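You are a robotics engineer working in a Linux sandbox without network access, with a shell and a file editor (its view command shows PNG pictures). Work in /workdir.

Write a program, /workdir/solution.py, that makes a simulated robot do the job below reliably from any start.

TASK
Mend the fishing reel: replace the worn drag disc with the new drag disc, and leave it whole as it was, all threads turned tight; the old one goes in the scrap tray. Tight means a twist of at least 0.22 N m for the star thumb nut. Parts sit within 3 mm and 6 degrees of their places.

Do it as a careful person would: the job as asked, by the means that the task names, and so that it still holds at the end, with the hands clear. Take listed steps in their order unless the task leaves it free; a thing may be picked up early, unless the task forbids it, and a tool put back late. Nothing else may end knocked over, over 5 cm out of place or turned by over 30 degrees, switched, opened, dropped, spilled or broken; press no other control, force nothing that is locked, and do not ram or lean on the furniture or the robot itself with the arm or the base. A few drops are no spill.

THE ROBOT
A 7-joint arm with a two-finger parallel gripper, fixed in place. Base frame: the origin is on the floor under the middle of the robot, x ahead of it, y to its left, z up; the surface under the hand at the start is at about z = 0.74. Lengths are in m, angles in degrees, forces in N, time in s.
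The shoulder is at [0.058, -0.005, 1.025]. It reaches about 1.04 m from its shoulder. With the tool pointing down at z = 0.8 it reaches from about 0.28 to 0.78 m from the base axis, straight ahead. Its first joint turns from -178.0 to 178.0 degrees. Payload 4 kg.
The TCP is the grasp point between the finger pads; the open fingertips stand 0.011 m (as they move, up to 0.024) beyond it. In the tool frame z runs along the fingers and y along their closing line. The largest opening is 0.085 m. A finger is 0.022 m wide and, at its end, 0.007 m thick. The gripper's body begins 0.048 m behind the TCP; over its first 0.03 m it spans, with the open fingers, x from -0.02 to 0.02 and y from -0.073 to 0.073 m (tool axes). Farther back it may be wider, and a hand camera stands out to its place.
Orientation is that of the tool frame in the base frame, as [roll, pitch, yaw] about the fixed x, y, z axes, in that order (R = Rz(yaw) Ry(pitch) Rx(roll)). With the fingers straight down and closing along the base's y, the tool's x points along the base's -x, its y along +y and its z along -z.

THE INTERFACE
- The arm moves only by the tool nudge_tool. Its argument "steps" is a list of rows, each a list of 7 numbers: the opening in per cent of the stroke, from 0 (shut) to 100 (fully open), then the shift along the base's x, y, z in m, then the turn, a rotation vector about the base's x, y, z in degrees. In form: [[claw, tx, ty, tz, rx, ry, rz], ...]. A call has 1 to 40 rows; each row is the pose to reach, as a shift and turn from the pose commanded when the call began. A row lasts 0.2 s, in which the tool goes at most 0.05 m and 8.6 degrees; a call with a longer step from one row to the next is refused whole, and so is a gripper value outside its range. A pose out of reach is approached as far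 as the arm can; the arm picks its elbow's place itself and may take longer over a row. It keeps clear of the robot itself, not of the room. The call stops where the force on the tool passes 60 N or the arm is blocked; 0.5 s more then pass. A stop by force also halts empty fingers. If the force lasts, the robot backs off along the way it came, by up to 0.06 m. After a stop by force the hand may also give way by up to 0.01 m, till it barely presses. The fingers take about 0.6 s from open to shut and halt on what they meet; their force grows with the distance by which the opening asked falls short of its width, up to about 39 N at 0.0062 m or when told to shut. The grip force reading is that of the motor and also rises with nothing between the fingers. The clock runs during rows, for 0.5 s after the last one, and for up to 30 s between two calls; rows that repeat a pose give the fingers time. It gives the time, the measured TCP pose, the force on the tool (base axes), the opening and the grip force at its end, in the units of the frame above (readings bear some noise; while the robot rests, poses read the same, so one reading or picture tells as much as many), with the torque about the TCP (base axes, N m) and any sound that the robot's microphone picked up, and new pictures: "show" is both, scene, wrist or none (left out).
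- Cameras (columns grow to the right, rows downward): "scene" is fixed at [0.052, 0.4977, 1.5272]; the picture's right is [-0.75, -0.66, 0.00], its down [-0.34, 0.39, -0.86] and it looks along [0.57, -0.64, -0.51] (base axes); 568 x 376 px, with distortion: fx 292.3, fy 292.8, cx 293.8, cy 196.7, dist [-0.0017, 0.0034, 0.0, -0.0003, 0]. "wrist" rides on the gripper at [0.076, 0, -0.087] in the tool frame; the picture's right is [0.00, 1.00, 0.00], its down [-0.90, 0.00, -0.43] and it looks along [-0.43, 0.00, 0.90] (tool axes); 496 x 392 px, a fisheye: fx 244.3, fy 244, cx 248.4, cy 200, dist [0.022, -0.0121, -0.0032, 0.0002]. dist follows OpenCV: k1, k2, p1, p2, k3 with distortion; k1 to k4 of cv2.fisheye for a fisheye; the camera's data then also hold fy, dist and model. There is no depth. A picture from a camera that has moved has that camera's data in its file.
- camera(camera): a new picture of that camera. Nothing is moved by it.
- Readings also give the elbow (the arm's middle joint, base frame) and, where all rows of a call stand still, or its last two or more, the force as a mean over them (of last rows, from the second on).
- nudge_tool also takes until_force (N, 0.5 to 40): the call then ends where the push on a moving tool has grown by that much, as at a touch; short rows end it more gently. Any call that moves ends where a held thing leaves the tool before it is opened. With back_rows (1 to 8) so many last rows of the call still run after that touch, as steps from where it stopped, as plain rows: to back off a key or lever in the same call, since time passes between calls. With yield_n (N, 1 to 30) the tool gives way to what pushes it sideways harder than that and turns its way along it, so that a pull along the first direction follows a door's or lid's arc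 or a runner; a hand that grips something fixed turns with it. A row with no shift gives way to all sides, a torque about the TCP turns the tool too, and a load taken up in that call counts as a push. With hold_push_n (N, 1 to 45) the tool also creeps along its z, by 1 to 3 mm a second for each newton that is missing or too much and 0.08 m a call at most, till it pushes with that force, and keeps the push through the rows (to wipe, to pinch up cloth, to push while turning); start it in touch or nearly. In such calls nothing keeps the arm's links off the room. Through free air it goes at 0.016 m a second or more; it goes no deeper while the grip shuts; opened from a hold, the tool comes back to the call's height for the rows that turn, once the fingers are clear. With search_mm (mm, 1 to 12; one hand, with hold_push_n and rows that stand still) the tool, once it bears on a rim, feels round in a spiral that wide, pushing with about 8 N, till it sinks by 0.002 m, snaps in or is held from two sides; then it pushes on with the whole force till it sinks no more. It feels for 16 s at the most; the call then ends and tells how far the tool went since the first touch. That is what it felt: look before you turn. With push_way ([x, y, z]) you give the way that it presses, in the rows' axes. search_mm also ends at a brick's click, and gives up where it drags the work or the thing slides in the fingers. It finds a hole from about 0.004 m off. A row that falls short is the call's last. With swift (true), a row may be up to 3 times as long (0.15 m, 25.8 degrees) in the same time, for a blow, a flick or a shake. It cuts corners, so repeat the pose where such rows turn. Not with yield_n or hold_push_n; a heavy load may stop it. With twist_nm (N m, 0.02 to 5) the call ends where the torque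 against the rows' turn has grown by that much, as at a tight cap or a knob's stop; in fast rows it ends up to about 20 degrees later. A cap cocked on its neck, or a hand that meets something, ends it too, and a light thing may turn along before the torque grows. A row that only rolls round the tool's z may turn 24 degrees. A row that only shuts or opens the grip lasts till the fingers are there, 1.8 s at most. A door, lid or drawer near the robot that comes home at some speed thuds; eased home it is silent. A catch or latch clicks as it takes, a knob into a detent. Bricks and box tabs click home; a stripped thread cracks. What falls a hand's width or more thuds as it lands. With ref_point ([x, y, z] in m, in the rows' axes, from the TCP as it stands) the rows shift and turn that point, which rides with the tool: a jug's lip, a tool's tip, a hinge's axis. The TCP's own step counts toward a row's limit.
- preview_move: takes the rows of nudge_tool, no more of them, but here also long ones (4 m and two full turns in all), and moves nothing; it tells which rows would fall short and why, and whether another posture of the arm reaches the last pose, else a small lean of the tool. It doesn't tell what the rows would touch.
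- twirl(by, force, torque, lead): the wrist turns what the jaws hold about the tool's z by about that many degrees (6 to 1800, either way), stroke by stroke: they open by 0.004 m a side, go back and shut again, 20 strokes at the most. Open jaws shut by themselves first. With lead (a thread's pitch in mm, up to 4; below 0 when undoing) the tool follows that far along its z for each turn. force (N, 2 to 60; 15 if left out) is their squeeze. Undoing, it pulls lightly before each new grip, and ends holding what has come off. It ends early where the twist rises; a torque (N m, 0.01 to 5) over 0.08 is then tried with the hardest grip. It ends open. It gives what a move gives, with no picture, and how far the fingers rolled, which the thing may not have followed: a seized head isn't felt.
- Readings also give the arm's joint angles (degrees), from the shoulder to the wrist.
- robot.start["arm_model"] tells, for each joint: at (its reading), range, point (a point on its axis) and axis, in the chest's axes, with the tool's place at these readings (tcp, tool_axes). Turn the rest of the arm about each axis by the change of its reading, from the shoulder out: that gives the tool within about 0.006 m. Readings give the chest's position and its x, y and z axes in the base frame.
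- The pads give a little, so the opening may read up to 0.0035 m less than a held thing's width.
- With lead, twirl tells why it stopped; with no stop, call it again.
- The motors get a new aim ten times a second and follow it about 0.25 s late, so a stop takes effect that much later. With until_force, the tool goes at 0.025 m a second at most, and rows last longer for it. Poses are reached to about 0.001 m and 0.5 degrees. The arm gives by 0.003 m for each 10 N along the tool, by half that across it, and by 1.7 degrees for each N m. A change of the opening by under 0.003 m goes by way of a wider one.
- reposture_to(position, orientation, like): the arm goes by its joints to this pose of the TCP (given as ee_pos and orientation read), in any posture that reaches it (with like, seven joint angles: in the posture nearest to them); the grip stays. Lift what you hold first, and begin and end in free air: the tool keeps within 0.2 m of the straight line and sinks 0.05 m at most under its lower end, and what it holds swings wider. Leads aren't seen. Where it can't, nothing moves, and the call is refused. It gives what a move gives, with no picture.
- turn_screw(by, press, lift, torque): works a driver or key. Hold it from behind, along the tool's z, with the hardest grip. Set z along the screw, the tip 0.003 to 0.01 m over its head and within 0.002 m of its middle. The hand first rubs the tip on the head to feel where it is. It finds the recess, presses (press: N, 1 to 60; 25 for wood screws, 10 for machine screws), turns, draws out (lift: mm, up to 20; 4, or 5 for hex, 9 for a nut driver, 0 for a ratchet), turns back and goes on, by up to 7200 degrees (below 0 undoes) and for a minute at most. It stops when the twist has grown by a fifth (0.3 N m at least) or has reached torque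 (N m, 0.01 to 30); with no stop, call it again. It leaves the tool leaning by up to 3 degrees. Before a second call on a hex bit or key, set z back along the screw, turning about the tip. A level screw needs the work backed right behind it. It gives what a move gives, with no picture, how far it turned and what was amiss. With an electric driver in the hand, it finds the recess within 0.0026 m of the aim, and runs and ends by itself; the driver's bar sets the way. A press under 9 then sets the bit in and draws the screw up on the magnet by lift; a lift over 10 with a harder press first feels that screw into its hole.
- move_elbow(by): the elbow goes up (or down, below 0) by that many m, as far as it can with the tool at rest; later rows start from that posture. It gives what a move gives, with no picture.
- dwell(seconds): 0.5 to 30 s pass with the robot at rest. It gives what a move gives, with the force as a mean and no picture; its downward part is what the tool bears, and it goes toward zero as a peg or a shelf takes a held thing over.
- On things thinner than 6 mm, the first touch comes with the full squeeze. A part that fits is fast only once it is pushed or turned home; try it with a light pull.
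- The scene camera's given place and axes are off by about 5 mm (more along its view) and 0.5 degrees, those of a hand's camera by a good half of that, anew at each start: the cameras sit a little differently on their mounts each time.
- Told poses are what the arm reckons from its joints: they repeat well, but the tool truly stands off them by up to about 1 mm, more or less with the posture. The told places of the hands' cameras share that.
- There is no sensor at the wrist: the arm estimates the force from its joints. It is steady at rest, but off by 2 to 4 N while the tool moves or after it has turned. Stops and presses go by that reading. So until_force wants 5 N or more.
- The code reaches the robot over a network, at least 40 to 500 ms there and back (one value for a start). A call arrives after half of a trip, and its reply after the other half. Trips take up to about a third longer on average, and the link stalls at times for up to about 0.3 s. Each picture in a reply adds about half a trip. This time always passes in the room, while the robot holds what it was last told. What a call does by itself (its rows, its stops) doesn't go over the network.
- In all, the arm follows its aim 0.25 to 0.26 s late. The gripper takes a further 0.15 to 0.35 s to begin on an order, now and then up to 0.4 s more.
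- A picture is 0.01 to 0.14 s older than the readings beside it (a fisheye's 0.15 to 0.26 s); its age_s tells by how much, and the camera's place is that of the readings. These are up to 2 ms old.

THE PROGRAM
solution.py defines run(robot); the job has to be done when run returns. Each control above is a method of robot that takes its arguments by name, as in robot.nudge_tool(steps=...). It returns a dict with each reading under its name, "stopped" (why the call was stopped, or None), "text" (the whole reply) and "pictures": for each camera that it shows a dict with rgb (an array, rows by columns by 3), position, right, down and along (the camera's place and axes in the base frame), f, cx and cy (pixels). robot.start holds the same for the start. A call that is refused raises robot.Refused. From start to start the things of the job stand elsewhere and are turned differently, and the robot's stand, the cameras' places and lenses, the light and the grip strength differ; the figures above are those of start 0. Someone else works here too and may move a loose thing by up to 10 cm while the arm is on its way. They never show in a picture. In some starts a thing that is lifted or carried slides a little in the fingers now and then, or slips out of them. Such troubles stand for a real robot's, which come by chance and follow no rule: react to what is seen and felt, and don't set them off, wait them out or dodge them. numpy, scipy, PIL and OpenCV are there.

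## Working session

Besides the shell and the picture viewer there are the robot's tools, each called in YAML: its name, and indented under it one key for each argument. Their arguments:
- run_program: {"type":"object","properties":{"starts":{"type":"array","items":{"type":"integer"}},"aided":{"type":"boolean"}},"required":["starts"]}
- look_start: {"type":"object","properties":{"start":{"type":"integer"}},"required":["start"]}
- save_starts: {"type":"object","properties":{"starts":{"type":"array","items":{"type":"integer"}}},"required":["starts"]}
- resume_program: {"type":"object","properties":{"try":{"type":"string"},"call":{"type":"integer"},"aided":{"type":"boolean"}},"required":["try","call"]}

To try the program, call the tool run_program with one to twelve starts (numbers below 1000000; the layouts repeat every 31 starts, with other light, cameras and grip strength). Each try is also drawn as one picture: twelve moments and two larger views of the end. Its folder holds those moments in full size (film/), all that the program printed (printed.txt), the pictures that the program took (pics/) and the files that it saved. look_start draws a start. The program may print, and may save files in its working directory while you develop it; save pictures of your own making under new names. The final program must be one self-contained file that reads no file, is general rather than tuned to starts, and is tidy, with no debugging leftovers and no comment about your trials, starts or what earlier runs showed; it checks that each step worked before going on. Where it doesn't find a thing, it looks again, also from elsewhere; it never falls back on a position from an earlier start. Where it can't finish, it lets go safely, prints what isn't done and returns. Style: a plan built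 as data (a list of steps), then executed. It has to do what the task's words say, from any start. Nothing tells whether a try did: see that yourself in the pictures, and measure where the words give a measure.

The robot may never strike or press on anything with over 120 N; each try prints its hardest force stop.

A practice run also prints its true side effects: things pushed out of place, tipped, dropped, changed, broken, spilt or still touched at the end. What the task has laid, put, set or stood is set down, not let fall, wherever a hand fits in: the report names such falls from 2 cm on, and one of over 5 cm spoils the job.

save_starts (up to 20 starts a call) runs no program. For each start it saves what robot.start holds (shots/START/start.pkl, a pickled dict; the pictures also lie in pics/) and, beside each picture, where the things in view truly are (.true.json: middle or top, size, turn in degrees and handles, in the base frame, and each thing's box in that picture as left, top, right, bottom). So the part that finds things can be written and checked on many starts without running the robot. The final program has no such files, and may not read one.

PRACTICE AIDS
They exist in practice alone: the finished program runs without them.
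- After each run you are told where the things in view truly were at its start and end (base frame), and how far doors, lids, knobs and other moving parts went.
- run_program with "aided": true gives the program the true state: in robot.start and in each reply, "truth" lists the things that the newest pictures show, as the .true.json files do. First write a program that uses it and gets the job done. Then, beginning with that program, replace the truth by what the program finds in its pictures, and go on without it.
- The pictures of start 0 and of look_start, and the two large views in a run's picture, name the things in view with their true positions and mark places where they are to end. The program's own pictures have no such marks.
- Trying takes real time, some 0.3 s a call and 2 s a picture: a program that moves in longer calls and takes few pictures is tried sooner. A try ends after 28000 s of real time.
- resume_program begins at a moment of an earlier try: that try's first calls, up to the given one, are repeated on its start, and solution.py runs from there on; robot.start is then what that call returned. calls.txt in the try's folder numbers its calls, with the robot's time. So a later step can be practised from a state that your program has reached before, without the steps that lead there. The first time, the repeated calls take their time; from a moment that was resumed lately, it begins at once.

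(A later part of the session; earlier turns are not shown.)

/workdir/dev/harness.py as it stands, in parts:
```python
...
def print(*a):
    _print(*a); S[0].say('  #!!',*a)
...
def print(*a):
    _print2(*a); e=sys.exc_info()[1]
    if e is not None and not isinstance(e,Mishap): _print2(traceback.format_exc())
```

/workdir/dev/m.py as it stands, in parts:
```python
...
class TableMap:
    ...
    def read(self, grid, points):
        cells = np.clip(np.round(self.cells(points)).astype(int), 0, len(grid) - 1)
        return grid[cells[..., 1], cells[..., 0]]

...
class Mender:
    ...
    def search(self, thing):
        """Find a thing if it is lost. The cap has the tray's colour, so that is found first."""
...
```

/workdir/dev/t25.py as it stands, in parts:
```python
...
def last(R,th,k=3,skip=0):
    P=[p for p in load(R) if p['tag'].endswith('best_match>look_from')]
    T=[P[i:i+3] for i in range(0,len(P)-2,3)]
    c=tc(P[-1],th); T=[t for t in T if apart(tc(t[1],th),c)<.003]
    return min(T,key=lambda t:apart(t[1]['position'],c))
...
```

```bash
cd /workdir && cat > dev/t49.py <<'EOF'
import re,glob,numpy as np
for f in sorted(glob.glob('runs/0[234]*/log.txt')):
    L=open(f).read().split('\n'); last=''
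    for i,l in enumerate(L):
        if '# found' in l: last=l
        if '# grasp' in l and 'False' in l:
            name=l.split('grasp ')[1].split(' [')[0]
            res=''
            for m in L[i+1:i+14]:
                if 'close_on' in m and not res: res=re.search(r'F (\[[^\]]*\]) T \S+ g ([\d.]+)',m).group(0)
                if '#!!' in m: res+=' '+m.split(':')[-1][:30]; break
            nx=next((m for m in L[i+1:] if '# found '+name in m),'')
            print(f.split('/')[1],name,'|',re.sub(r'at \[.*?\]','',last.split(name)[-1]),'|',l.split(']')[-1],res,'->',nx.split('true')[-1])
EOF
python3 dev/t49.py | sort -k2,3 -s | cut -c1-230
```

```text
022_start0 new drag disc |   tilt 90 err [0.64 1.15 0.5 ] true tilt 90 dyaw 26 |  pitch 80 False 0.016 F [3.4, -0.1, 0.5] T -0.04 g 0.0365 ->  tilt 180 dyaw -15
022_start1 new drag disc |   tilt 89 err [-1.15  0.23  4.33] true tilt 90 dyaw 30 |  pitch 70 False 0.016 F [-1.8, -0.9, 3.6] T 0.07 g 0.0341 ->  tilt 0 dyaw 30
022_start24 new drag disc |   tilt 33 err [ 0.17 -0.16  2.17] true tilt 34 dyaw 26 |  pitch 30 False 0.016 F [0.9, -0.2, -1.5] T 0.07 g 0.0381 ->  tilt 0 dyaw 27
022_start26 new drag disc |   tilt 0 err [ -1.21   1.32 -12.  ] true tilt 0 dyaw 1 |  pitch 0.0 False 0.016 F [0.0, 0.9, 0.6] T 0.14 g 0.0375 ->  tilt 0 dyaw 2
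023_start27 new drag disc |   tilt 90 err [ 89.67 372.79   0.47] true tilt 90 dyaw 1 |  pitch 90 False 0.016   the fingers met something on  ->  tilt 90 dyaw 11
023_start27 new drag disc |   tilt 90 err [ 75.92 418.29   0.45] true tilt 90 dyaw 11 |  pitch 120 False 0.016   the fingers met something on  ->  tilt 90 dyaw 11
023_start27 new drag disc |   tilt 0 err [ 22.04 314.54 -13.5 ] true tilt 90 dyaw 11 |  pitch -30 False 0.016   the fingers met something on  ->  tilt 90 dyaw -19
023_start27 new drag disc |   tilt 90 err [101.54 399.79   0.4 ] true tilt 90 dyaw -19 |  pitch 70 False 0.016 F [2.7, 0.0, 8.7] T 0.06 g 0.0  the fingers missed the new dr ->  tilt 90 dyaw -29
023_start27 new drag disc |   tilt 90 err [-0.37  0.21  0.45] true tilt 90 dyaw -29 |  pitch 80 False 0.016 F [0.8, 0.1, -0.4] T -0.01 g 0.0363 ->  tilt 0 dyaw -20
023_start3 new drag disc |   tilt 90 err [-0.19 -0.04  0.31] true tilt 90 dyaw 26 |  pitch 50 False 0.016 F [1.0, 1.4, -0.2] T -0.07 g 0.0384 ->  tilt 0 dyaw 19
023_start6 new drag disc |   tilt 22 err [0.11 0.63 1.67] true tilt 16 dyaw 21 |  pitch 0.0 False 0.016 F [0.8, -1.7, 0.5] T 0.11 g 0.0372 ->  tilt 0 dyaw 23
030_start104 new drag disc |   tilt 0 err [-0.95  2.07  0.  ] true tilt 0 dyaw 27 |  pitch 0.0 False 0.016 F [1.1, -0.3, 0.2] T 0.07 g 0.0  the fingers missed the new dr -> 
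040_start123 new drag disc |   # found worn drag disc  tilt 0 err [-0.54 -1.1   0.  ] true tilt 0 dyaw 29 |  pitch 0.0 False 0.016 F [0.6, -1.8, 0.9] T 0.07 g 0.0377 ->  tilt 0 dyaw 20
040_start124 new drag disc |   tilt 0 err [ 1.11 -1.56  0.  ] true tilt 0 dyaw -22 |  pitch 0.0 False 0.016 F [0.0, -1.1, -0.2] T 0.14 g 0.0359 ->  tilt 0 dyaw -21
040_start125 new drag disc |   tilt 90 err [-1.15 -0.16  0.27] true tilt 90 dyaw -25 |  pitch 60 False 0.016 F [0.9, 0.6, 0.1] T 0.18 g 0.0367 ->  tilt 180 dyaw 9
040_start5 new drag disc |   tilt 11 err [-0.52 -1.44  4.33] true tilt 0 dyaw -15 |  pitch 0.0 False 0.016 F [0.0, -0.4, 5.0] T 0.12 g 0.0  the fingers missed the new dr ->  tilt 0 dyaw 19
040_start5 new drag disc |   tilt 9 err [-0.02 -1.81  3.67] true tilt 0 dyaw 19 |  pitch 0.0 False 0.016 F [4.0, 0.7, 7.2] T -0.1 g 0.0  the fingers missed the new dr ->  tilt 68 dyaw -30
040_start5 new drag disc |   tilt 71 err [-1.02 -2.19  0.43] true tilt 68 dyaw -30 |  pitch -60 False 0.016 F [0.7, -1.1, -0.4] T -0.09 g 0.0369 ->  tilt 0 dyaw -21
041_start123 new drag disc |   tilt 59 err [-1.47 -0.68 -0.39] true tilt 120 dyaw -26 |  pitch 50 False 0.016 F [0.3, 0.4, -1.3] T -0.13 g 0.0379 ->  tilt 179 dyaw -22
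041_start125 new drag disc |   tilt 33 err [ 0.13 -0.8   2.17] true tilt 156 dyaw -14 |  pitch 0.0 False 0.016 F [-0.9, -2.3, 2.0] T -0.14 g 0.0372 ->  tilt 180 dyaw -25
041_start126 new drag disc |   tilt 0 err [0.69 0.12 1.  ] true tilt 0 dyaw -17 |  pitch 0.0 False 0.016 F [0.3, -0.3, 0.5] T -0.05 g 0.0371 ->  tilt 0 dyaw -17
041_start2 new drag disc |   tilt 15 err [-0.99 -0.5   0.17] true tilt 18 dyaw 26 |  pitch 0.0 False 0.016 F [-1.1, -0.9, 0.1] T 0.16 g 0.0363 ->  tilt 0 dyaw 28
041_start27 new drag disc |   tilt 11 err [-0.61 -0.16  2.17] true tilt 0 dyaw 13 |  pitch 0.0 False 0.016 F [-1.9, 0.5, 3.0] T 0.01 g 0.0363  the new drag disc slipped out ->  tilt 0 dyaw 26
041_start27 new drag disc |   tilt 8 err [-0.7  -0.67  3.33] true tilt 0 dyaw 26 |  pitch 0.0 False 0.016 F [-1.2, 0.4, 1.3] T -0.12 g 0.0363 ->  tilt 0 dyaw 21
041_start5 new drag disc |   tilt 25 err [ 0.39 -1.34  0.37] true tilt 155 dyaw 3 |  pitch 0.0 False 0.016 F [-3.3, 2.2, 1.2] T 0.1 g 0.0  the fingers missed the new dr ->  tilt 180 dyaw 26
021_start22 pressure plate |   tilt 180 err [ 0.05 -0.62  0.  ] true tilt 180 dyaw 11 |  pitch 140 False 0.016 F [-2.4, 0.3, 0.1] T 0.2 g 0.0364  the pressure plate slipped ou ->  tilt 180 dyaw -16
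021_start22 pressure plate |   tilt 180 err [ 0.85 -1.48  0.  ] true tilt 180 dyaw -16 |  pitch 140 False 0.016 F [-0.7, 0.0, 0.8] T 0.11 g 0.0373 ->  tilt 0 dyaw 28
022_start23 pressure plate |   tilt 180 err [-0.08  0.69  0.  ] true tilt 180 dyaw -13 |  pitch 140 False 0.016 F [2.1, 1.4, -1.4] T 0.15 g 0.0381  the pressure plate slipped ou ->  tilt 180 dyaw 10
022_start23 pressure plate |   tilt 180 err [-0.07  0.6   0.  ] true tilt 180 dyaw 10 |  pitch 140 False 0.016 F [1.0, 1.1, -1.0] T 0.05 g 0.0374 ->  tilt 0 dyaw -19
023_start27 pressure plate |   tilt 180 err [-0.86 -0.69  0.  ] true tilt 180 dyaw 17 |  pitch 140 False 0.016 F [-0.5, 0.0, 0.7] T 0.07 g 0.0363 ->  tilt 0 dyaw -15
023_start3 pressure plate |   tilt 100 err [0.3  0.49 0.17] true tilt 101 dyaw -20 |  pitch 80 False 0.016 F [-0.5, 0.9, -0.8] T 0.03 g 0.0364 ->  tilt 0 dyaw 29
023_start3 pressure plate |   tilt 0 err [-0.78 -0.39  0.  ] true tilt 0 dyaw 26 |  pitch 0.0 False 0.016 F [0.0, -0.1, -1.1] T 0.01 g 0.0236 ->  tilt 0 dyaw 27
023_start30 pressure plate |   tilt 180 err [-1.2  -0.73 -5.  ] true tilt 0 dyaw 17 |  pitch -110 False 0.016 F [3.2, 2.8, 4.0] T 0.0 g 0.0364  the pressure plate slipped ou ->  tilt 46 dyaw 4
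023_start30 pressure plate |   tilt 127 err [-8.55 -1.4  -4.17] true tilt 46 dyaw 4 |  pitch 90 False 0.008 F [2.0, 0.3, -1.9] T 0.07 g 0.0  the fingers missed the pressu ->  tilt 0 dyaw 2
023_start30 pressure plate |   tilt 180 err [-1.32  0.09  0.  ] true tilt 180 dyaw -8 |  pitch 140 False 0.016 F [-0.7, 1.0, -0.7] T -0.06 g 0.0364 ->  tilt 0 dyaw 10
040_start123 pressure plate |   tilt 180 err [ 0.32 -0.13  6.  ] true tilt 180 dyaw 28 |  pitch 140 False 0.016 F [0.2, -0.4, -1.4] T -0.01 g 0.0  the fingers missed the pressu ->  tilt 180 dyaw 28
040_start123 pressure plate |   tilt 180 err [-0.3  -0.63  6.  ] true tilt 180 dyaw 28 |  pitch 140 False 0.016 F [2.0, 0.4, -0.5] T -0.1 g 0.0  the fingers missed the pressu ->  tilt 180 dyaw 28
040_start123 pressure plate |   tilt 180 err [ 0.57 -0.76  6.  ] true tilt 180 dyaw 28 |  pitch 140 False 0.016 F [0.7, -0.6, -1.3] T -0.2 g 0.036  the pressure plate slipped ou ->  tilt 180 dyaw -15
040_start123 pressure plate |   tilt 180 err [-0.3 -0.8  0. ] true tilt 180 dyaw -15 |  pitch -130 False 0.016 F [0.8, 0.5, 0.6] T 0.09 g 0.0377 ->  tilt 180 dyaw 23
040_start123 pressure plate |   # found new drag disc  tilt 0 err [-0.25 -1.    0.  ] true tilt 0 dyaw 20 |  pitch -110 False 0.016   the arm did not arrive (out o ->  tilt 0 dyaw 21
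040_start123 pressure plate |   # found new drag disc  tilt 0 err [-0.25 -1.    0.  ] true tilt 0 dyaw 20 |  pitch -110 False 0.016   the arm did not arrive (out o ->  tilt 0 dyaw 21
040_start123 pressure plate |   # found new drag disc  tilt 0 err [-0.25 -1.    0.  ] true tilt 0 dyaw 20 |  pitch -110 False 0.016 F [-0.4, -0.7, -1.8] T 0.22 g 0.0367   #!! DROP pressure plate 38 - ->  tilt 0 dyaw 21
040_start124 pressure plate |   tilt 0 err [-0.54 -1.37  2.  ] true tilt 2 dyaw 10 |  pitch 0.0 False 0.016 F [-1.1, -1.3, 0.0] T -0.14 g 0.0239 ->  tilt 0 dyaw 11
040_start127 pressure plate |   tilt 180 err [-0.32 -1.54  0.  ] true tilt 180 dyaw -6 |  pitch 140 False 0.016 F [0.6, 0.6, 0.1] T 0.05 g 0.0364 ->  tilt 0 dyaw 13
040_start2 pressure plate |   # found new drag disc  tilt 0 err [-1.09 -0.77  0.  ] true tilt 0 dyaw 28 |  pitch 150 False 0.016 F [2.0, -0.3, -2.0] T -0.2 g 0.0367 ->  tilt 180 dyaw -24
040_start2 pressure plate |   tilt 180 err [-1.5  -1.12  0.  ] true tilt 180 dyaw -24 |  pitch 140 False 0.016 F [1.6, 2.3, 0.4] T 0.22 g 0.0363 ->  tilt 0 dyaw -30
040_start27 pressure plate |   # found new drag disc  tilt 0 err [-0.18  0.41  0.  ] true tilt 180 dyaw -4 |  pitch 150 False 0.016 F [-0.4, -0.3, 4.0] T 0.06 g 0.0241  the fingers missed the pressu ->  tilt 20 dyaw 15
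040_start6 pressure plate |   # found new drag disc  tilt 0 err [-0.21  0.49 -3.5 ] true tilt 14 dyaw 9 |  pitch 150 False 0.016 F [0.6, -1.3, -0.9] T 0.09 g 0.038 ->  tilt 180 dyaw 0
040_start6 pressure plate |   tilt 180 err [0.25 0.5  0.  ] true tilt 180 dyaw 0 |  pitch 140 False 0.016 F [-0.4, -0.3, 0.5] T -0.2 g 0.038 ->  tilt 0 dyaw 0
041_start123 pressure plate |   # found new drag disc  tilt 0 err [-0.75 -0.38 -0.5 ] true tilt 179 dyaw -22 |  pitch 140 False 0.016 F [-1.4, -1.3, -1.2] T 0.09 g 0.036 ->  tilt 0 dyaw 28
041_start125 pressure plate |   tilt 180 err [ 1.48 -0.78 -2.5 ] true tilt 154 dyaw -27 |  pitch 110 False 0.016 F [1.0, -1.4, -0.5] T 0.02 g 0.0379 ->  tilt 0 dyaw -27
041_start126 pressure plate |   # found new drag disc  tilt 0 err [-0.5  -0.12  0.  ] true tilt 0 dyaw -17 |  pitch 150 False 0.016 F [-1.0, 0.2, 1.1] T 0.02 g 0.0371   #!! DROP pressure plate 53 - ->  tilt 180 dyaw 7
041_start126 pressure plate |   tilt 180 err [ 0.46 -0.88  0.  ] true tilt 180 dyaw 7 |  pitch 140 False 0.016 F [-0.5, -0.7, -1.1] T -0.12 g 0.0367 ->  tilt 0 dyaw 4
041_start130 pressure plate |   tilt 180 err [-0.07 -0.31  0.  ] true tilt 180 dyaw -12 |  pitch -110 False 0.016 F [-1.0, -1.2, -1.8] T -0.08 g 0.0359 ->  tilt 0 dyaw 8
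041_start2 pressure plate |   tilt 180 err [-1.07  0.05 -5.  ] true tilt 180 dyaw -24 |  pitch -110 False 0.016 F [2.6, -1.7, 3.0] T 0.17 g 0.0381 ->  tilt 0 dyaw 24
041_start27 pressure plate |   tilt 180 err [-0.46 -0.27  1.5 ] true tilt 179 dyaw -24 |  pitch 110 False 0.016 F [-0.4, 1.2, 2.5] T 0.09 g 0.037 ->  tilt 0 dyaw -30
041_start5 pressure plate |   tilt 0 err [ 0.09 -1.09  2.  ] true tilt 2 dyaw -29 |  pitch 0.0 False 0.016 F [2.1, 1.0, 0.8] T -0.04 g 0.0239 ->  tilt 0 dyaw -29
041_start5 pressure plate |   tilt 180 err [-0.73 -1.05  0.  ] true tilt 180 dyaw 3 |  pitch -120 False 0.016 F [-2.5, -1.4, -0.4] T 0.06 g 0.0369 ->  tilt 180 dyaw -18
041_start5 pressure plate |   tilt 180 err [ 0.38 -1.5   0.  ] true tilt 180 dyaw -18 |  pitch -110 False 0.016 F [0.4, 0.4, -1.8] T -0.28 g 0.0365 ->  tilt 0 dyaw 10
020_start13 spindle cap |   # found new drag disc  tilt 0 err [ 0.85 -0.34  0.  ] true tilt 0 dyaw -28 |  pitch 140 False 0.016 F [0.1, 0.7, 0.4] T -0.08 g 0.0156 ->  tilt 0 dyaw 1
020_start13 spindle cap |   tilt 0 err [ 1.  0. -0.] true tilt 0 dyaw 1 |  pitch 140 False 0.016 F [-1.0, -0.2, 0.3] T -0.12 g 0.0156 ->  tilt 180 dyaw 22
020_start13 spindle cap |   tilt 180 err [ 0.75  0.13 -0.  ] true tilt 180 dyaw 22 |  pitch -110 False 0.016 F [-0.5, 0.3, 4.5] T -0.08 g 0.0156 ->  tilt 90 dyaw 26
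020_start13 spindle cap |   tilt 90 err [ 0.75  0.25 -0.08] true tilt 90 dyaw 26 |  pitch -40 False 0.016 F [0.3, 0.2, -1.1] T -0.11 g 0.0156 ->  tilt 0 dyaw 24
020_start14 spindle cap |   # found new drag disc  tilt 0 err [ 0.49 -0.59  0.  ] true tilt 0 dyaw -19 |  pitch 140 False 0.016 F [-0.6, 0.4, -1.7] T 0.17 g 0.0155 ->  tilt 0 dyaw 6
020_start14 spindle cap |   tilt 0 err [ 0.38  0.37 -0.  ] true tilt 0 dyaw 6 |  pitch 140 False 0.016 F [0.6, 0.8, 1.4] T -0.1 g 0.0159 ->  tilt 90 dyaw 29
020_start14 spindle cap |   tilt 90 err [ 0.88 -0.5   0.46] true tilt 90 dyaw 29 |  pitch -40 False 0.016 F [-0.1, -0.1, -1.4] T 0.02 g 0.0155 ->  tilt 0 dyaw 2
020_start18 spindle cap |   # found new drag disc  tilt 0 err [-0.19 -1.14  0.  ] true tilt 0 dyaw 27 |  pitch 140 False 0.016 F [0.0, -0.2, -0.7] T 0.08 g 0.0156 ->  tilt 90 dyaw 29
020_start18 spindle cap |   tilt 90 err [ 0.13  0.12 -0.08] true tilt 90 dyaw 29 |  pitch 50 False 0.016 F [0.4, -0.4, -0.5] T -0.17 g 0.0159 ->  tilt 180 dyaw -23
020_start18 spindle cap |   tilt 180 err [-0.25 -0.87 -0.  ] true tilt 180 dyaw -23 |  pitch 140 False 0.016 F [-1.6, -0.7, 0.2] T -0.1 g 0.0159 ->  tilt 86 dyaw -23
020_start18 spindle cap |   tilt 90 err [-0.12  0.25 -0.08] true tilt 86 dyaw -23 |  pitch 50 False 0.016 F [2.2, -0.3, 2.7] T 0.18 g 0.0156 ->  tilt 0 dyaw -13
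020_start19 spindle cap |   # found new drag disc  tilt 0 err [ 1.15 -0.49  0.  ] true tilt 0 dyaw 1 |  pitch 140 False 0.016 F [-0.6, 0.4, -0.9] T 0.1 g 0.0156 ->  tilt 0 dyaw -10
020_start19 spindle cap |   tilt 0 err [ 0.87 -0.5  -0.  ] true tilt 0 dyaw -10 |  pitch 140 False 0.016 F [0.4, 0.2, -1.0] T 0.04 g 0.0156 ->  tilt 90 dyaw 28
020_start19 spindle cap |   tilt 90 err [ 0.37 -0.37  0.4 ] true tilt 90 dyaw 28 |  pitch 50 False 0.016 F [-0.1, 1.4, 0.6] T -0.14 g 0.0156 ->  tilt 0 dyaw 26
020_start4 spindle cap |   # found new drag disc  tilt 0 err [ 1.08 -1.14  0.  ] true tilt 0 dyaw -4 |  pitch 140 False 0.016 F [-0.3, 0.1, -0.5] T 0.2 g 0.0157 ->  tilt 86 dyaw -20
020_start4 spindle cap |   tilt 90 err [ 2.    0.38 -0.02] true tilt 86 dyaw -20 |  pitch 50 False 0.016 F [-0.7, -0.2, -1.2] T -0.06 g 0.0159 ->  tilt 180 dyaw -22
020_start4 spindle cap |   tilt 180 err [ 1.37 -0.62 -0.  ] true tilt 180 dyaw -22 |  pitch 140 False 0.016 F [-0.2, -1.2, 1.3] T 0.09 g 0.0159 ->  tilt 86 dyaw 24
020_start4 spindle cap |   tilt 90 err [ 1.37 -0.13 -0.03] true tilt 86 dyaw 24 |  pitch -40 False 0.016 F [1.0, 1.5, 1.2] T -0.08 g 0.0157 ->  tilt 0 dyaw 20
020_start7 spindle cap |   # found new drag disc  tilt 0 err [0.38 0.07 0.  ] true tilt 0 dyaw -20 |  pitch 140 False 0.016 F [-1.4, 0.7, -0.2] T 0.01 g 0.0156 ->  tilt 86 dyaw -18
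020_start7 spindle cap |   tilt 90 err [-0.5  -0.25 -0.01] true tilt 86 dyaw -18 |  pitch -40 False 0.016 F [-0.3, 1.3, -0.1] T -0.27 g 0.016 ->  tilt 180 dyaw -18
020_start7 spindle cap |   tilt 180 err [-0.12 -0.38 -0.  ] true tilt 180 dyaw -18 |  pitch -110 False 0.016 F [-0.7, -1.7, 3.2] T -0.15 g 0.0152 ->  tilt 86 dyaw -29
020_start7 spindle cap |   tilt 90 err [ 0.25 -0.12 -0.04] true tilt 86 dyaw -29 |  pitch -40 False 0.016 F [-1.2, 1.7, -0.7] T 0.21 g 0.016 ->  tilt 86 dyaw 28
020_start7 spindle cap |   tilt 90 err [-0.25 -0.5   0.  ] true tilt 86 dyaw 28 |  pitch -40 False 0.016 F [0.2, -0.8, -0.7] T 0.05 g 0.016 ->  tilt 0 dyaw 22
022_start0 spindle cap |   tilt 0 err [ 0.36 -0.26 -0.  ] true tilt 0 dyaw 0 |  pitch 0.0 False 0.016 F [0.5, -1.2, 0.1] T -0.12 g 0.016 ->  tilt 0 dyaw 0
022_start0 spindle cap |   tilt 180 err [ 0.5   0.63 -0.  ] true tilt 180 dyaw -5 |  pitch 140 False 0.016 F [-0.6, 0.1, -0.2] T 0.04 g 0.0155 ->  tilt 90 dyaw -26
022_start0 spindle cap |   tilt 90 err [-0.  -0.5 -0. ] true tilt 90 dyaw -26 |  pitch -40 False 0.016 F [2.0, -0.2, 0.6] T -0.18 g 0.0155 ->  tilt 0 dyaw -27
022_start1 spindle cap |   tilt 8 err [-1.87  0.42  1.5 ] true tilt 0 dyaw 16 |  pitch 0.0 False 0.016 F [-0.1, 0.1, 0.1] T -0.11 g 0.0161 ->  tilt 0 dyaw 15
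022_start23 spindle cap |   tilt 90 err [-0.65  0.18 -0.01] true tilt 86 dyaw -24 |  pitch 70 False 0.016 F [3.4, -0.4, 0.7] T -0.08 g 0.0161  the spindle cap slipped out o ->  tilt 180 dyaw 22
< truncated lines 88-139 >
...dle cap |   tilt 90 err [-0.9   0.33 -0.06] true tilt 90 dyaw -27 |  pitch -80 False 0.008 F [-0.4, -1.4, 0.2] T 0.02 g 0.0161 ->  tilt 0 dyaw -17
040_start123 spindle cap |   # found star thumb nut  tilt 0 err [-1.   -0.63  0.  ] true tilt 0 dyaw -1 |  pitch 100 False 0.016 F [-0.3, -1.4, -0.1] T -0.08 g 0.0161   #!! DROP spindle cap 20 -26 ->  tilt 90 dyaw -27
040_start123 spindle cap |   tilt 180 err [-0.62 -0.43  1.  ] true tilt 180 dyaw 16 |  pitch 110 False 0.016 F [-0.5, -1.7, -1.0] T 0.22 g 0.0151 ->  tilt 90 dyaw 28
040_start123 spindle cap |   tilt 90 err [-0.5  -0.37  0.47] true tilt 90 dyaw 28 |  pitch 70 False 0.016 F [-0.1, -1.4, 1.1] T 0.14 g 0.0156 ->  tilt 0 dyaw 23
040_start124 spindle cap |   tilt 90 err [-0.69 -1.6  -0.  ] true tilt 90 dyaw 26 |  pitch 60 False 0.016 F [1.2, -0.4, 0.0] T -0.11 g 0.0156 ->  tilt 0 dyaw -17
040_start127 spindle cap |   tilt 180 err [-0.71 -0.85  0.  ] true tilt 180 dyaw 15 |  pitch 140 False 0.016 F [1.6, 0.8, 0.9] T -0.02 g 0.0161 ->  tilt 90 dyaw 29
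040_start127 spindle cap |   tilt 90 err [ 0.62 -0.63 -0.02] true tilt 90 dyaw 29 |  pitch 70 False 0.016 F [0.2, 1.1, 0.3] T -0.03 g 0.0161 ->  tilt 0 dyaw -3
040_start2 spindle cap |   # found star thumb nut  tilt 0 err [-0.5  -0.62  0.  ] true tilt 0 dyaw 0 |  pitch 60 False 0.008 F [0.3, 1.1, 0.2] T -0.02 g 0.0156   #!! DROP spindle cap 15 -11 ->  tilt 90 dyaw -25
040_start2 spindle cap |   tilt 90 err [-0.89 -0.51 -0.03] true tilt 90 dyaw -25 |  pitch 50 False 0.016   the arm did not arrive (out o ->  tilt 86 dyaw 27
040_start2 spindle cap |   tilt 90 err [-0.89 -0.51 -0.03] true tilt 90 dyaw -25 |  pitch 50 False 0.016   the arm did not arrive (out o ->  tilt 86 dyaw 27
040_start2 spindle cap |   tilt 90 err [-0.89 -0.51 -0.03] true tilt 90 dyaw -25 |  pitch 60 False 0.016 F [0.7, 1.4, -0.2] T 0.07 g 0.0161 ->  tilt 86 dyaw 27
040_start2 spindle cap |   tilt 90 err [ 0.25 -0.25 -0.  ] true tilt 86 dyaw 27 |  pitch -60 False 0.016 F [-1.6, -2.0, -0.9] T -0.06 g 0.0161 ->  tilt 180 dyaw 24
040_start2 spindle cap |   tilt 180 err [-1.   -0.62  0.  ] true tilt 180 dyaw 24 |  pitch 140 False 0.016 F [-0.3, -1.0, 0.4] T 0.12 g 0.0156 ->  tilt 135 dyaw 3
040_start2 spindle cap |   tilt 135 err [-0.88  0.    0.24] true tilt 135 dyaw 3 |  pitch 90 False 0.016 F [0.8, 0.1, -0.4] T 0.09 g 0.0156 ->  tilt 180 dyaw 3
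040_start2 spindle cap |   tilt 180 err [-1.   -1.12  0.  ] true tilt 180 dyaw 3 |  pitch 140 False 0.016 F [-1.0, -0.4, 0.4] T 0.05 g 0.0161 ->  tilt 180 dyaw -13
040_start2 spindle cap |   tilt 180 err [-0.88 -0.25  0.  ] true tilt 180 dyaw -13 |  pitch 140 False 0.016 F [0.0, -0.3, -1.0] T -0.04 g 0.0161 ->  tilt 180 dyaw -5
040_start2 spindle cap |   tilt 180 err [-0.25 -0.75  0.  ] true tilt 180 dyaw -5 |  pitch 140 False 0.016 F [0.4, 0.7, 0.4] T -0.23 g 0.0156 ->  tilt 90 dyaw 28
040_start2 spindle cap |   tilt 90 err [-0.13 -0.25 -0.  ] true tilt 90 dyaw 28 |  pitch 70 False 0.016 F [0.0, -0.7, 0.4] T -0.04 g 0.0161 ->  tilt 0 dyaw 25
040_start27 spindle cap |   tilt 90 err [-0.07  0.87 -0.  ] true tilt 86 dyaw 29 |  pitch 0.0 False 0.008 F [-2.1, 0.1, 4.6] T -0.03 g 0.0125  the spindle cap slipped out o ->  tilt 90 dyaw 0
040_start27 spindle cap |   tilt 90 err [-0.2   0.17 -0.08] true tilt 90 dyaw -28 |  pitch 90 False 0.016 F [-0.1, -1.0, 0.6] T -0.13 g 0.0158 ->  tilt 0 dyaw 18
040_start5 spindle cap |   # found star thumb nut  tilt 0 err [-0.5  -1.38  0.  ] true tilt 0 dyaw 1 |  pitch 140 False 0.016 F [-0.9, -1.0, 2.0] T -0.02 g 0.016 ->  tilt 180 dyaw -10
040_start5 spindle cap |   tilt 180 err [-0.37 -0.75  0.  ] true tilt 180 dyaw -10 |  pitch 140 False 0.016 F [-0.7, -1.2, 0.8] T 0.2 g 0.016 ->  tilt 180 dyaw -27
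040_start5 spindle cap |   tilt 180 err [ 0.13 -1.    0.  ] true tilt 180 dyaw -27 |  pitch 140 False 0.016 F [0.4, 0.7, 1.9] T -0.03 g 0.016 ->  tilt 90 dyaw 27
040_start5 spindle cap |   tilt 90 err [-0.37 -0.75  0.46] true tilt 90 dyaw 27 |  pitch 70 False 0.016 F [0.4, -1.0, 0.5] T 0.12 g 0.016 ->  tilt 0 dyaw -13
041_start123 spindle cap |   tilt 0 err [-0.6  -0.08  0.  ] true tilt 0 dyaw -29 |  pitch 0.0 False 0.016 F [-0.6, -1.6, 0.2] T 0.08 g 0.0156 ->  tilt 0 dyaw -29
041_start125 spindle cap |   tilt 90 err [-0.65  0.37  0.92] true tilt 90 dyaw -26 |  pitch 80 False 0.016 F [0.4, -2.3, -0.7] T 0.03 g 0.0156 ->  tilt 90 dyaw -29
041_start125 spindle cap |   # found star thumb nut  tilt 0 err [-0.66  0.33  0.  ] true tilt 0 dyaw 0 |  pitch 70 False 0.016 F [-2.5, 1.3, -0.4] T 0.27 g 0.0161 ->  tilt 90 dyaw 28
041_start125 spindle cap |   tilt 90 err [-0.38  0.38  0.49] true tilt 90 dyaw 28 |  pitch 80 False 0.016 F [-0.3, 0.1, -1.3] T 0.07 g 0.0156 ->  tilt 0 dyaw 18
041_start129 spindle cap |   tilt 0 err [ 0.39 -0.84  0.  ] true tilt 0 dyaw 16 |  pitch 70 False 0.008 F [-0.8, -1.0, -1.6] T 0.09 g 0.0  the fingers missed the spindl ->  tilt 0 dyaw 17
041_start129 spindle cap |   tilt 90 err [-0.86 -0.46  0.42] true tilt 90 dyaw 25 |  pitch 70 False 0.016 F [0.7, 0.6, -1.4] T 0.02 g 0.0156   #!! DROP spindle cap 9 7 ->  tilt 135 dyaw -20
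041_start129 spindle cap |   tilt 135 err [-0.1  -0.48  0.25] true tilt 135 dyaw -20 |  pitch -70 False 0.016 F [-0.4, -0.1, 1.1] T -0.15 g 0.016 ->  tilt 0 dyaw -28
041_start130 spindle cap |   # found pressure plate  tilt 0 err [ 0.25 -0.25  0.  ] true tilt 0 dyaw 8 |  pitch 130 False 0.016 F [-1.1, 0.6, 1.2] T -0.06 g 0.0151   #!! DROP spindle cap 24 -41 ->  tilt 0 dyaw -10
041_start27 spindle cap |   # found star thumb nut  tilt 0 err [-0.75  0.    0.  ] true tilt 0 dyaw 0 |  pitch 140 False 0.016 F [-0.7, 0.4, -0.7] T -0.16 g 0.0155   #!! DROP spindle cap 68 49 ->  tilt 180 dyaw 20
041_start27 spindle cap |   tilt 180 err [-0.66  0.56  0.  ] true tilt 180 dyaw 20 |  pitch -160 False 0.016 F [-0.5, -1.7, 1.2] T 0.11 g 0.0158 ->  tilt 90 dyaw 24
041_start27 spindle cap |   tilt 90 err [-1.    0.38  0.5 ] true tilt 90 dyaw 24 |  pitch 70 False 0.016 F [-0.1, -0.9, -0.8] T 0.06 g 0.0158 ->  tilt 0 dyaw -27
041_start5 spindle cap |   tilt 27 err [ 0.21 -0.61  4.  ] true tilt 0 dyaw 3 |  pitch 30 False 0.016 F [0.5, -0.8, 2.2] T 0.11 g 0.0167 ->  tilt 0 dyaw -11
041_start5 spindle cap |   tilt 180 err [ 0.18 -1.3   0.  ] true tilt 180 dyaw -24 |  pitch 140 False 0.016 F [2.3, 1.2, 0.7] T -0.11 g 0.016 ->  tilt 86 dyaw -16
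041_start5 spindle cap |   tilt 45 err [ 0.13 -0.12  1.76] true tilt 86 dyaw -16 |  pitch -40 False 0.016 F [-0.5, 0.2, 1.2] T -0.14 g 0.016 ->  tilt 180 dyaw -9
041_start5 spindle cap |   tilt 180 err [-0.37 -0.88  0.  ] true tilt 180 dyaw -9 |  pitch 140 False 0.016 F [0.2, -1.4, -0.6] T -0.1 g 0.0156 ->  tilt 90 dyaw -30
041_start5 spindle cap |   tilt 90 err [-0.5  -0.75 -0.06] true tilt 90 dyaw -30 |  pitch 70 False 0.016 F [-0.4, 0.4, -0.8] T 0.03 g 0.0156 ->  tilt 0 dyaw 22
021_start15 star thumb nut |   tilt 0 err [-0.5  -0.75  0.  ] true tilt 0 dyaw 0 |  pitch 140 False 0.016 F [1.6, 1.4, 0.1] T -0.1 g 0.0432 ->  tilt 180 dyaw 24
021_start15 star thumb nut |   # found pressure plate  tilt 0 err [-1.37 -0.63  0.  ] true tilt 0 dyaw 30 |  pitch 140 False 0.016 F [-0.4, -0.8, -0.4] T -0.01 g 0.0461 ->  tilt 0 dyaw -1
021_start20 star thumb nut |   # found new drag disc  tilt 0 err [-1.1   0.58  0.  ] true tilt 0 dyaw -22 |  pitch 140 False 0.016 F [1.9, -0.3, 0.4] T 0.14 g 0.0432   #!! fake failed the star thu ->  tilt 0 dyaw 0
021_start22 star thumb nut |   tilt 0 err [ 1.12 -0.88  0.  ] true tilt 0 dyaw 1 |  pitch 140 False 0.016 F [0.7, 2.0, -1.6] T -0.1 g 0.0432 ->  tilt 180 dyaw -25
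021_start22 star thumb nut |   # found pressure plate  tilt 0 err [ 0.5  -1.38  0.  ] true tilt 0 dyaw 28 |  pitch 140 False 0.016 F [1.6, 0.5, 1.7] T -0.12 g 0.0461  the star thumb nut slipped ou ->  tilt 180 dyaw 0
021_start24 star thumb nut |   tilt 0 err [0.12 0.25 0.  ] true tilt 0 dyaw 0 |  pitch 140 False 0.016 F [0.2, -1.9, 0.3] T -0.01 g 0.0461   #!! fake failed the arm did  -> 
021_start28 star thumb nut |   tilt 0 err [0.82 1.95 0.  ] true tilt 0 dyaw 1 |  pitch 160 False 0.016 F [-1.0, 1.1, 0.9] T 0.01 g 0.0433 ->  tilt 90 dyaw -30
021_start28 star thumb nut |   # found pressure plate  tilt 0 err [-0.75  0.62  0.  ] true tilt 0 dyaw -30 |  pitch 70 False 0.016 F [1.2, 0.8, 1.4] T -0.28 g 0.0459 ->  tilt 0 dyaw 0
021_start29 star thumb nut |   tilt 0 err [0.75 0.   0.  ] true tilt 0 dyaw 1 |  pitch 140 False 0.016 F [-0.5, 0.3, 1.1] T 0.06 g 0.0433 ->  tilt 180 dyaw 0
022_start1 star thumb nut |   # found new drag disc  tilt 0 err [-1.13  0.37  0.  ] true tilt 0 dyaw 30 |  pitch 20 False 0.016 F [-0.2, -0.1, 0.2] T -0.03 g 0.0459 ->  tilt 0 dyaw 0
022_start25 star thumb nut |   # found pressure plate  tilt 0 err [ 0.66 -0.52  1.5 ] true tilt 1 dyaw -11 |  pitch 150 False 0.016 F [0.1, -0.7, 0.4] T 0.03 g 0.0464   #!! DROP star thumb nut 26 - ->  tilt 180 dyaw 0
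022_start25 star thumb nut |   tilt 180 err [ 0.68 -0.15  0.  ] true tilt 180 dyaw 0 |  pitch 140 False 0.016 F [0.2, 2.1, -1.1] T -0.31 g 0.0464 ->  tilt 0 dyaw 0
022_start26 star thumb nut |   tilt 90 err [ 0.34 -0.04  0.09] true tilt 90 dyaw -1 |  pitch -40 False 0.016 F [-1.3, 1.6, 0.2] T -0.08 g 0.046 ->  tilt 0 dyaw -1
023_start2 star thumb nut |   tilt 167 err [-0.83 -0.22  5.33] true tilt 0 dyaw -29 |  pitch 130 False 0.016 F [0.1, -0.3, -0.9] T -0.05 g 0.0464 ->  tilt 180 dyaw -19
023_start2 star thumb nut |   tilt 180 err [ 0.25 -0.37  0.  ] true tilt 180 dyaw -19 |  pitch 140 False 0.016 F [3.2, -1.0, 0.4] T 0.13 g 0.046 ->  tilt 0 dyaw 0
023_start27 star thumb nut |   tilt 110 err [-0.25  0.87 -2.33] true tilt 114 dyaw -24 |  pitch -40 False 0.016 F [0.4, -0.3, 0.2] T 0.21 g 0.0459 ->  tilt 0 dyaw 0
040_start123 star thumb nut |   # found pressure plate  tilt 0 err [-0.22 -1.34  0.  ] true tilt 0 dyaw 21 |  pitch 140 False 0.008 F [0.1, -0.6, -2.8] T -0.07 g 0.0463 ->  tilt 0 dyaw -1
040_start124 star thumb nut |   tilt 30 err [-0.53 -1.16  0.5 ] true tilt 28 dyaw -3 |  pitch 20 False 0.016 F [0.0, 0.9, 0.1] T -0.15 g 0.046  the star thumb nut slipped ou ->  tilt 0 dyaw 1
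040_start127 star thumb nut |   # found pressure plate  tilt 0 err [-1.   -0.63  0.  ] true tilt 0 dyaw 13 |  pitch 140 False 0.016 F [1.5, -0.8, 0.7] T 0.06 g 0.0458 ->  tilt 0 dyaw 0
040_start128 star thumb nut |   tilt 41 err [0.2  0.55 1.  ] true tilt 35 dyaw 6 |  pitch 40 False 0.016 F [-1.1, -0.1, -0.3] T -0.05 g 0.046 ->  tilt 0 dyaw 0
040_start2 star thumb nut |   # found pressure plate  tilt 0 err [-1.   -0.25  0.  ] true tilt 0 dyaw -30 |  pitch -40 False 0.016 F [0.0, 0.8, -1.9] T -0.05 g 0.0469 ->  tilt 0 dyaw 0
040_start5 star thumb nut |   # found new drag disc  tilt 0 err [-0.25 -1.    0.  ] true tilt 0 dyaw -21 |  pitch -110 False 0.016 F [0.4, -1.1, 1.0] T 0.06 g 0.0289  the fingers missed the star t ->  tilt 180 dyaw 0
040_start5 star thumb nut |   tilt 180 err [ 0.12 -0.84  0.  ] true tilt 180 dyaw 0 |  pitch -110 False 0.016 F [0.2, -2.6, 3.4] T -0.08 g 0.0433 ->  tilt 0 dyaw 0
041_start123 star thumb nut |   tilt 0 err [-0.88 -1.22  1.  ] true tilt 0 dyaw 1 |  pitch 0.0 False 0.016 F [-0.6, 1.4, 0.3] T -0.02 g 0.0432 ->  tilt 0 dyaw 0
041_start126 star thumb nut |   tilt 180 err [-0.29  0.26  0.  ] true tilt 180 dyaw 0 |  pitch 140 False 0.016 F [-1.1, -0.4, 13.1] T 0.03 g 0.0213  the fingers missed the star t ->  tilt 180 dyaw 0
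041_start126 star thumb nut |   tilt 180 err [0.08 0.51 0.  ] true tilt 180 dyaw 0 |  pitch 140 False 0.016 F [-1.6, -2.6, 14.1] T 0.0 g 0.0213  the fingers missed the star t ->  tilt 180 dyaw 1
041_start126 star thumb nut |   tilt 180 err [0.21 0.01 0.  ] true tilt 180 dyaw -1 |  pitch 140 False 0.016 F [-0.2, -1.6, 12.0] T -0.15 g 0.0213  the fingers missed the star t ->  tilt 180 dyaw 1
041_start126 star thumb nut |   tilt 180 err [-0.04  0.76  0.  ] true tilt 180 dyaw 1 |  pitch 150 False 0.016 F [-0.9, -1.0, 10.8] T 0.21 g 0.0325  the fingers missed the star t ->  tilt 173 dyaw -1
041_start126 star thumb nut |   tilt 180 err [ 0.58 -0.12 -2.5 ] true tilt 173 dyaw -1 |  pitch 140 False 0.016 F [0.3, -0.3, 10.2] T -0.13 g 0.0213  the fingers missed the star t ->  tilt 180 dyaw 0
041_start126 star thumb nut |   tilt 180 err [-0.17  0.26  0.  ] true tilt 180 dyaw 0 |  pitch 150 False 0.008 F [0.1, -0.2, 0.1] T 0.14 g 0.0451  the star thumb nut slipped ou ->  tilt 0 dyaw 0
041_start129 star thumb nut |   tilt 0 err [-0.15 -0.89  0.  ] true tilt 0 dyaw -1 |  pitch 20 False 0.016 F [0.4, -0.3, 1.2] T 0.1 g 0.046 ->  tilt 0 dyaw 0
041_start27 star thumb nut |   # found pressure plate  tilt 0 err [-1.88 -0.88  0.  ] true tilt 0 dyaw -30 |  pitch 140 False 0.016 F [0.0, 0.1, 0.3] T -0.01 g 0.0459   #!! DROP star thumb nut 59 2 ->  tilt 53 dyaw 13
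041_start27 star thumb nut |   tilt 56 err [-0.33 -0.97 -0.18] true tilt 53 dyaw 13 |  pitch 70 False 0.016 F [0.3, 0.4, 0.5] T 0.06 g 0.0459 ->  tilt 0 dyaw 0
022_start0 worn drag disc |   tilt 77 err [164.46 -66.52   8.34] true tilt 159 dyaw 4 |  pitch 70 False 0.016 F [-2.1, 5.6, 0.5] T 0.24 g 0.0  the fingers missed the worn d ->  tilt 159 dyaw -27
022_start0 worn drag disc |   tilt 24 err [ 0.84 -0.4   2.  ] true tilt 159 dyaw -27 |  pitch -20 False 0.016 F [0.8, -1.1, -1.0] T 0.01 g 0.0365 ->  tilt 180 dyaw 26
022_start26 worn drag disc |   tilt 90 err [ 0.7  -0.04  0.5 ] true tilt 90 dyaw 29 |  pitch -30 False 0.016 F [1.7, -0.3, 0.5] T 0.26 g 0.038 ->  tilt 180 dyaw -30
022_start27 worn drag disc |   tilt 0 err [ 218.72 -130.4    30.5 ] true tilt 90 dyaw 7 |  pitch 20 False 0.016 F [0.5, 0.6, 0.4] T 0.16 g 0.0  the fingers missed the worn d ->  tilt 90 dyaw 7
022_start27 worn drag disc |   tilt 0 err [ 219.6  -131.65   30.5 ] true tilt 90 dyaw 7 |  pitch 20 False 0.016 F [0.1, 0.2, -1.2] T -0.05 g 0.0  the fingers missed the worn d ->  tilt 90 dyaw 7
022_start27 worn drag disc |   tilt 0 err [ 219.22 -131.78   30.5 ] true tilt 90 dyaw 7 |  pitch -20 False 0.008 F [0.0, -0.3, 0.8] T 0.1 g 0.0  the fingers missed the worn d ->  tilt 90 dyaw 7
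022_start27 worn drag disc |   tilt 0 err [ 243.22 -156.78   30.5 ] true tilt 90 dyaw 7 |  pitch 20 False 0.016 F [1.1, -0.3, 0.6] T 0.04 g 0.0  the fingers missed the worn d ->  tilt 90 dyaw 17
022_start27 worn drag disc |   tilt 38 err [ 230.85 -139.53   43.67] true tilt 90 dyaw 17 |  pitch 50 False 0.016 F [-0.7, 0.8, 2.0] T -0.09 g 0.0  the fingers missed the worn d -> 
022_start30 worn drag disc |   tilt 42 err [-1.29 -2.25 -1.  ] true tilt 43 dyaw -29 |  pitch 0.0 False 0.008 F [-1.9, 0.1, 2.0] T 0.27 g 0.0364 ->  tilt 0 dyaw -14
040_start126 worn drag disc |   tilt 82 err [-2.58  1.71  2.17] true tilt 90 dyaw -25 |  pitch 80 False 0.008 F [-2.3, -0.2, 1.7] T -0.07 g 0.0364 ->  tilt 0 dyaw 23
041_start126 worn drag disc |   tilt 36 err [ 0.52  1.11 -1.83] true tilt 27 dyaw -7 |  pitch 30 False 0.016 F [-2.3, -2.7, -2.0] T -0.14 g 0.0385  the worn drag disc slipped ou ->  tilt 0 dyaw -29
041_start5 worn drag disc |   tilt 90 err [-0.09 -1.72  0.5 ] true tilt 90 dyaw -30 |  pitch 70 False 0.016 F [-0.1, -2.2, 1.1] T -0.01 g 0.038 ->  tilt 0 dyaw 7
```

```bash
cd /workdir && for r in 041_start27 040_start127 040_start123 023_start2 022_start25; do echo $r; grep -A8 "grasp star.*pitch 140" runs/$r/log.txt | grep "grasp\|close_on\|pick_up>pick_up" | cut -c1-200; grep "found star" runs/$r/log.txt; done; grep -A6 "grasp star.*pitch 140" runs/041_start126/log.txt | cut -c1-250 | head -8
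```

```text
041_start27
  # grasp star thumb nut [418.94 236.69 764.53 270.16 -40.    -0.11] pitch 140 False 0.016
417 pick_up>pick_up [0.419, 0.2497, 0.7794] [179.6, 40.1, 89.8] F [-0.1, -0.8, -0.9] T -0.07 g 0.0624 j 45 59 -11 78 32 81 20 
418 pick_up>pick_up [0.4188, 0.2364, 0.7642] [-179.7, 40.0, 90.2] F [0.2, -0.2, 0.7] T -0.1 g 0.0624 j 44 60 -11 80 33 78 19 
419 pick_up>close_on [0.4188, 0.2366, 0.7641] [-179.7, 40.0, 90.2] F [0.0, 0.1, 0.3] T -0.01 g 0.0459 j 44 60 -11 80 33 78 19 
420 pick_up>pick_up [0.4186, 0.2367, 0.7844] [-179.7, 40.0, 90.2] F [-0.7, 0.8, 0.2] T 0.0 g 0.0459 j 44 58 -11 80 32 80 20 
421 pick_up>pick_up [0.4195, 0.237, 0.895] [-179.7, 39.9, 90.2] F [-0.1, 0.2, -0.8] T -0.01 g 0.0459 j 44 48 -12 78 31 91 26 
  # found star thumb nut at [418.96 229.91 746.  ] tilt 180 err [-1.04 -0.09  0.  ] true tilt 180 dyaw 0
  # found star thumb nut at [511.67 346.03 758.82] tilt 56 err [-0.33 -0.97 -0.18] true tilt 53 dyaw 13
  # found star thumb nut at [412.25 380.   746.  ] tilt 0 err [-0.75  0.    0.  ] true tilt 0 dyaw 0
040_start127
  # grasp star thumb nut [-23.33 550.84 764.53 360.58   0.41 -40.  ] pitch 140 False 0.016
326 pick_up>pick_up [-0.0364, 0.5508, 0.7798] [179.9, 40.1, -179.3] F [-1.8, 5.0, -5.5] T -0.19 g 0.0623 j 109 66 -22 64 53 84 37 
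327 pick_up>pick_up [-0.0232, 0.5509, 0.7645] [-180.0, 40.1, -179.3] F [0.9, -0.8, 0.9] T 0.06 g 0.0623 j 108 67 -21 66 54 82 36 
328 pick_up>close_on [-0.0233, 0.551, 0.7645] [-180.0, 40.1, -179.3] F [1.5, -0.8, 0.7] T 0.06 g 0.0458 j 108 67 -21 66 54 82 36 
329 pick_up>pick_up [-0.0229, 0.5509, 0.7847] [180.0, 40.0, -179.3] F [0.7, 0.7, -1.4] T -0.23 g 0.0458 j 107 65 -22 66 54 83 37 
330 pick_up>pick_up [-0.0238, 0.5511, 0.8952] [180.0, 40.0, -179.3] F [-0.9, -0.2, -1.0] T -0.06 g 0.0458 j 106 56 -24 63 52 93 44 
  # found star thumb nut at [-16.55 550.91 746.  ] tilt 180 err [-0.55 -1.09  0.  ] true tilt 180 dyaw -2
  # found star thumb nut at [165.62 417.   746.  ] tilt 0 err [-0.38 -1.    0.  ] true tilt 0 dyaw 0
040_start123
  # grasp star thumb nut [157.77 523.28 764.53 114.49  36.4   16.58] pitch 140 False 0.008
483 pick_up>pick_up [0.1635, 0.5116, 0.7798] [179.7, 40.2, -65.7] F [1.1, -1.6, 0.5] T -0.18 g 0.0547 j 26 61 -51 119 -44 -10 -70 
484 pick_up>pick_up [0.1576, 0.5231, 0.7645] [179.8, 40.1, -65.7] F [1.7, -1.0, -3.1] T -0.07 g 0.0547 j 28 64 -52 117 -43 -13 -70 
485 pick_up>close_on [0.1578, 0.5231, 0.7642] [-179.9, 39.8, -65.5] F [0.1, -0.6, -2.8] T -0.07 g 0.0463 j 29 63 -51 117 -44 -13 -71 
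486 pick_up>pick_up [0.1573, 0.5231, 0.7846] [-179.8, 39.8, -65.4] F [1.2, 0.4, -1.5] T 0.0 g 0.0463 j 29 59 -50 117 -46 -10 -71 
487 pick_up>pick_up [0.1578, 0.523, 0.8953] [-179.9, 39.8, -65.4] F [1.7, 1.8, -2.2] T 0.19 g 0.0463 j 38 35 -34 115 -52 14 -80 
  # found star thumb nut at [154.96 529.46 746.  ] tilt 180 err [-1.04 -0.54  0.  ] true tilt 180 dyaw 1
  # found star thumb nut at [-44.   469.37 746.  ] tilt 0 err [-1.   -0.63  0.  ] true tilt 0 dyaw -1
023_start2
  # grasp star thumb nut [442.56 284.39 764.53 129.47  30.88  25.43] pitch 140 False 0.016
452 pick_up>pick_up [0.4506, 0.2744, 0.7794] [-180.0, 40.1, -50.5] F [-0.4, -0.9, -1.8] T 0.02 g 0.062 j 37 61 42 90 -66 87 -19 
453 pick_up>pick_up [0.442, 0.2847, 0.7644] [-180.0, 40.1, -50.5] F [2.4, -0.9, -0.2] T 0.07 g 0.062 j 38 62 41 91 -68 85 -19 
454 pick_up>close_on [0.4425, 0.2843, 0.7647] [-180.0, 40.1, -50.5] F [3.2, -1.0, 0.4] T 0.13 g 0.046 j 38 62 41 91 -68 85 -19 
455 pick_up>pick_up [0.4423, 0.2844, 0.7851] [-179.9, 40.0, -50.5] F [-2.2, 0.8, -0.8] T -0.17 g 0.046 j 38 60 41 91 -66 86 -20 
  # found star thumb nut at [675.82 241.79 746.  ] tilt 0 err [-1.18 -0.21  0.  ] true tilt 0 dyaw -1
  # found star thumb nut at [554.17 357.78 813.33] tilt 167 err [-0.83 -0.22  5.33] true tilt 0 dyaw -29
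  # found star thumb nut at [438.25 289.63 746.  ] tilt 180 err [ 0.25 -0.37  0.  ] true tilt 180 dyaw -19
  # found star thumb nut at [442.75 278.63 746.  ] tilt 0 err [-0.25 -0.37  0.  ] true tilt 0 dyaw 0
022_start25
  # grasp star thumb nut [437.9  442.46 764.53 363.26   2.27 -39.94] pitch 140 False 0.016
385 pick_up>pick_up [0.4248, 0.4421, 0.7802] [-179.9, 40.0, -176.7] F [1.1, -5.2, 0.0] T 0.4 g 0.062 j 87 52 28 104 55 19 60 
386 pick_up>pick_up [0.4375, 0.4426, 0.7647] [180.0, 40.0, -176.7] F [-0.2, 1.9, -1.4] T -0.32 g 0.062 j 86 55 28 103 56 17 59 
387 pick_up>close_on [0.4377, 0.4425, 0.7647] [180.0, 40.0, -176.7] F [0.2, 2.1, -1.1] T -0.31 g 0.0464 j 86 55 28 103 56 17 59 
388 pick_up>pick_up [0.4386, 0.4425, 0.7847] [-180.0, 39.9, -176.8] F [-1.8, -1.3, 1.2] T 0.01 g 0.0464 j 84 52 26 103 56 19 61 
389 pick_up>pick_up [0.438, 0.4425, 0.8954] [-180.0, 39.9, -176.8] F [-1.7, -0.6, 1.5] T -0.13 g 0.0464 j 79 37 18 100 48 34 78 
  # found star thumb nut at [501.88 277.55 746.  ] tilt 180 err [ 0.88 -0.45  0.  ] true tilt 180 dyaw 0
  # found star thumb nut at [444.68 442.85 746.  ] tilt 180 err [ 0.68 -0.15  0.  ] true tilt 180 dyaw 0
  # found star thumb nut at [408.37 390.25 746.  ] tilt 0 err [ 0.37 -0.75  0.  ] true tilt 0 dyaw 0
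  # grasp star thumb nut [492.69 217.73 764.53 287.33 -38.18 -11.91] pitch 140 False 0.016
497 pick_up>travel [0.4272, 0.2556, 0.8955] [179.9, -0.1, 45.3] F [6.6, -9.1, -4.3] T -0.15 g 0.0851 j 37 28 4 100 -2 52 12 
498 pick_up>travel [0.4892, 0.2293, 0.8953] [-179.7, 39.9, 107.4] F [4.4, -5.9, -4.6] T -0.33 g 0.0623 j 50 46 4 79 32 79 47 
499 pick_up>pick_up [0.489, 0.23, 0.78] [-179.8, 39.9, 107.3] F [4.1, -6.9, -3.0] T -0.26 g 0.0623 j 50 57 4 82 33 68 39 
500 pick_up>pick_up [0.4929, 0.2174, 0.7643] [179.8, 40.3, 107.0] F [-1.8, 0.7, -1.4] T 0.21 g 0.0623 j 50 58 4 83 34 65 38 
501 pick_up>close_on [0.4942, 0.2186, 0.7714] [179.3, 40.5, 106.6] F [-1.1, -0.4, 13.1] T 0.03 g 0.0213 j 50 58 4 83 34 66 38 
502 abandon>release [0.4941, 0.2187, 0.7715] [179.3, 40.5, 106.6] F [-1.2, -0.1, -0.4] T 0.14 g 0.0623 j 50 58 4 83 34 66 38 
--
```

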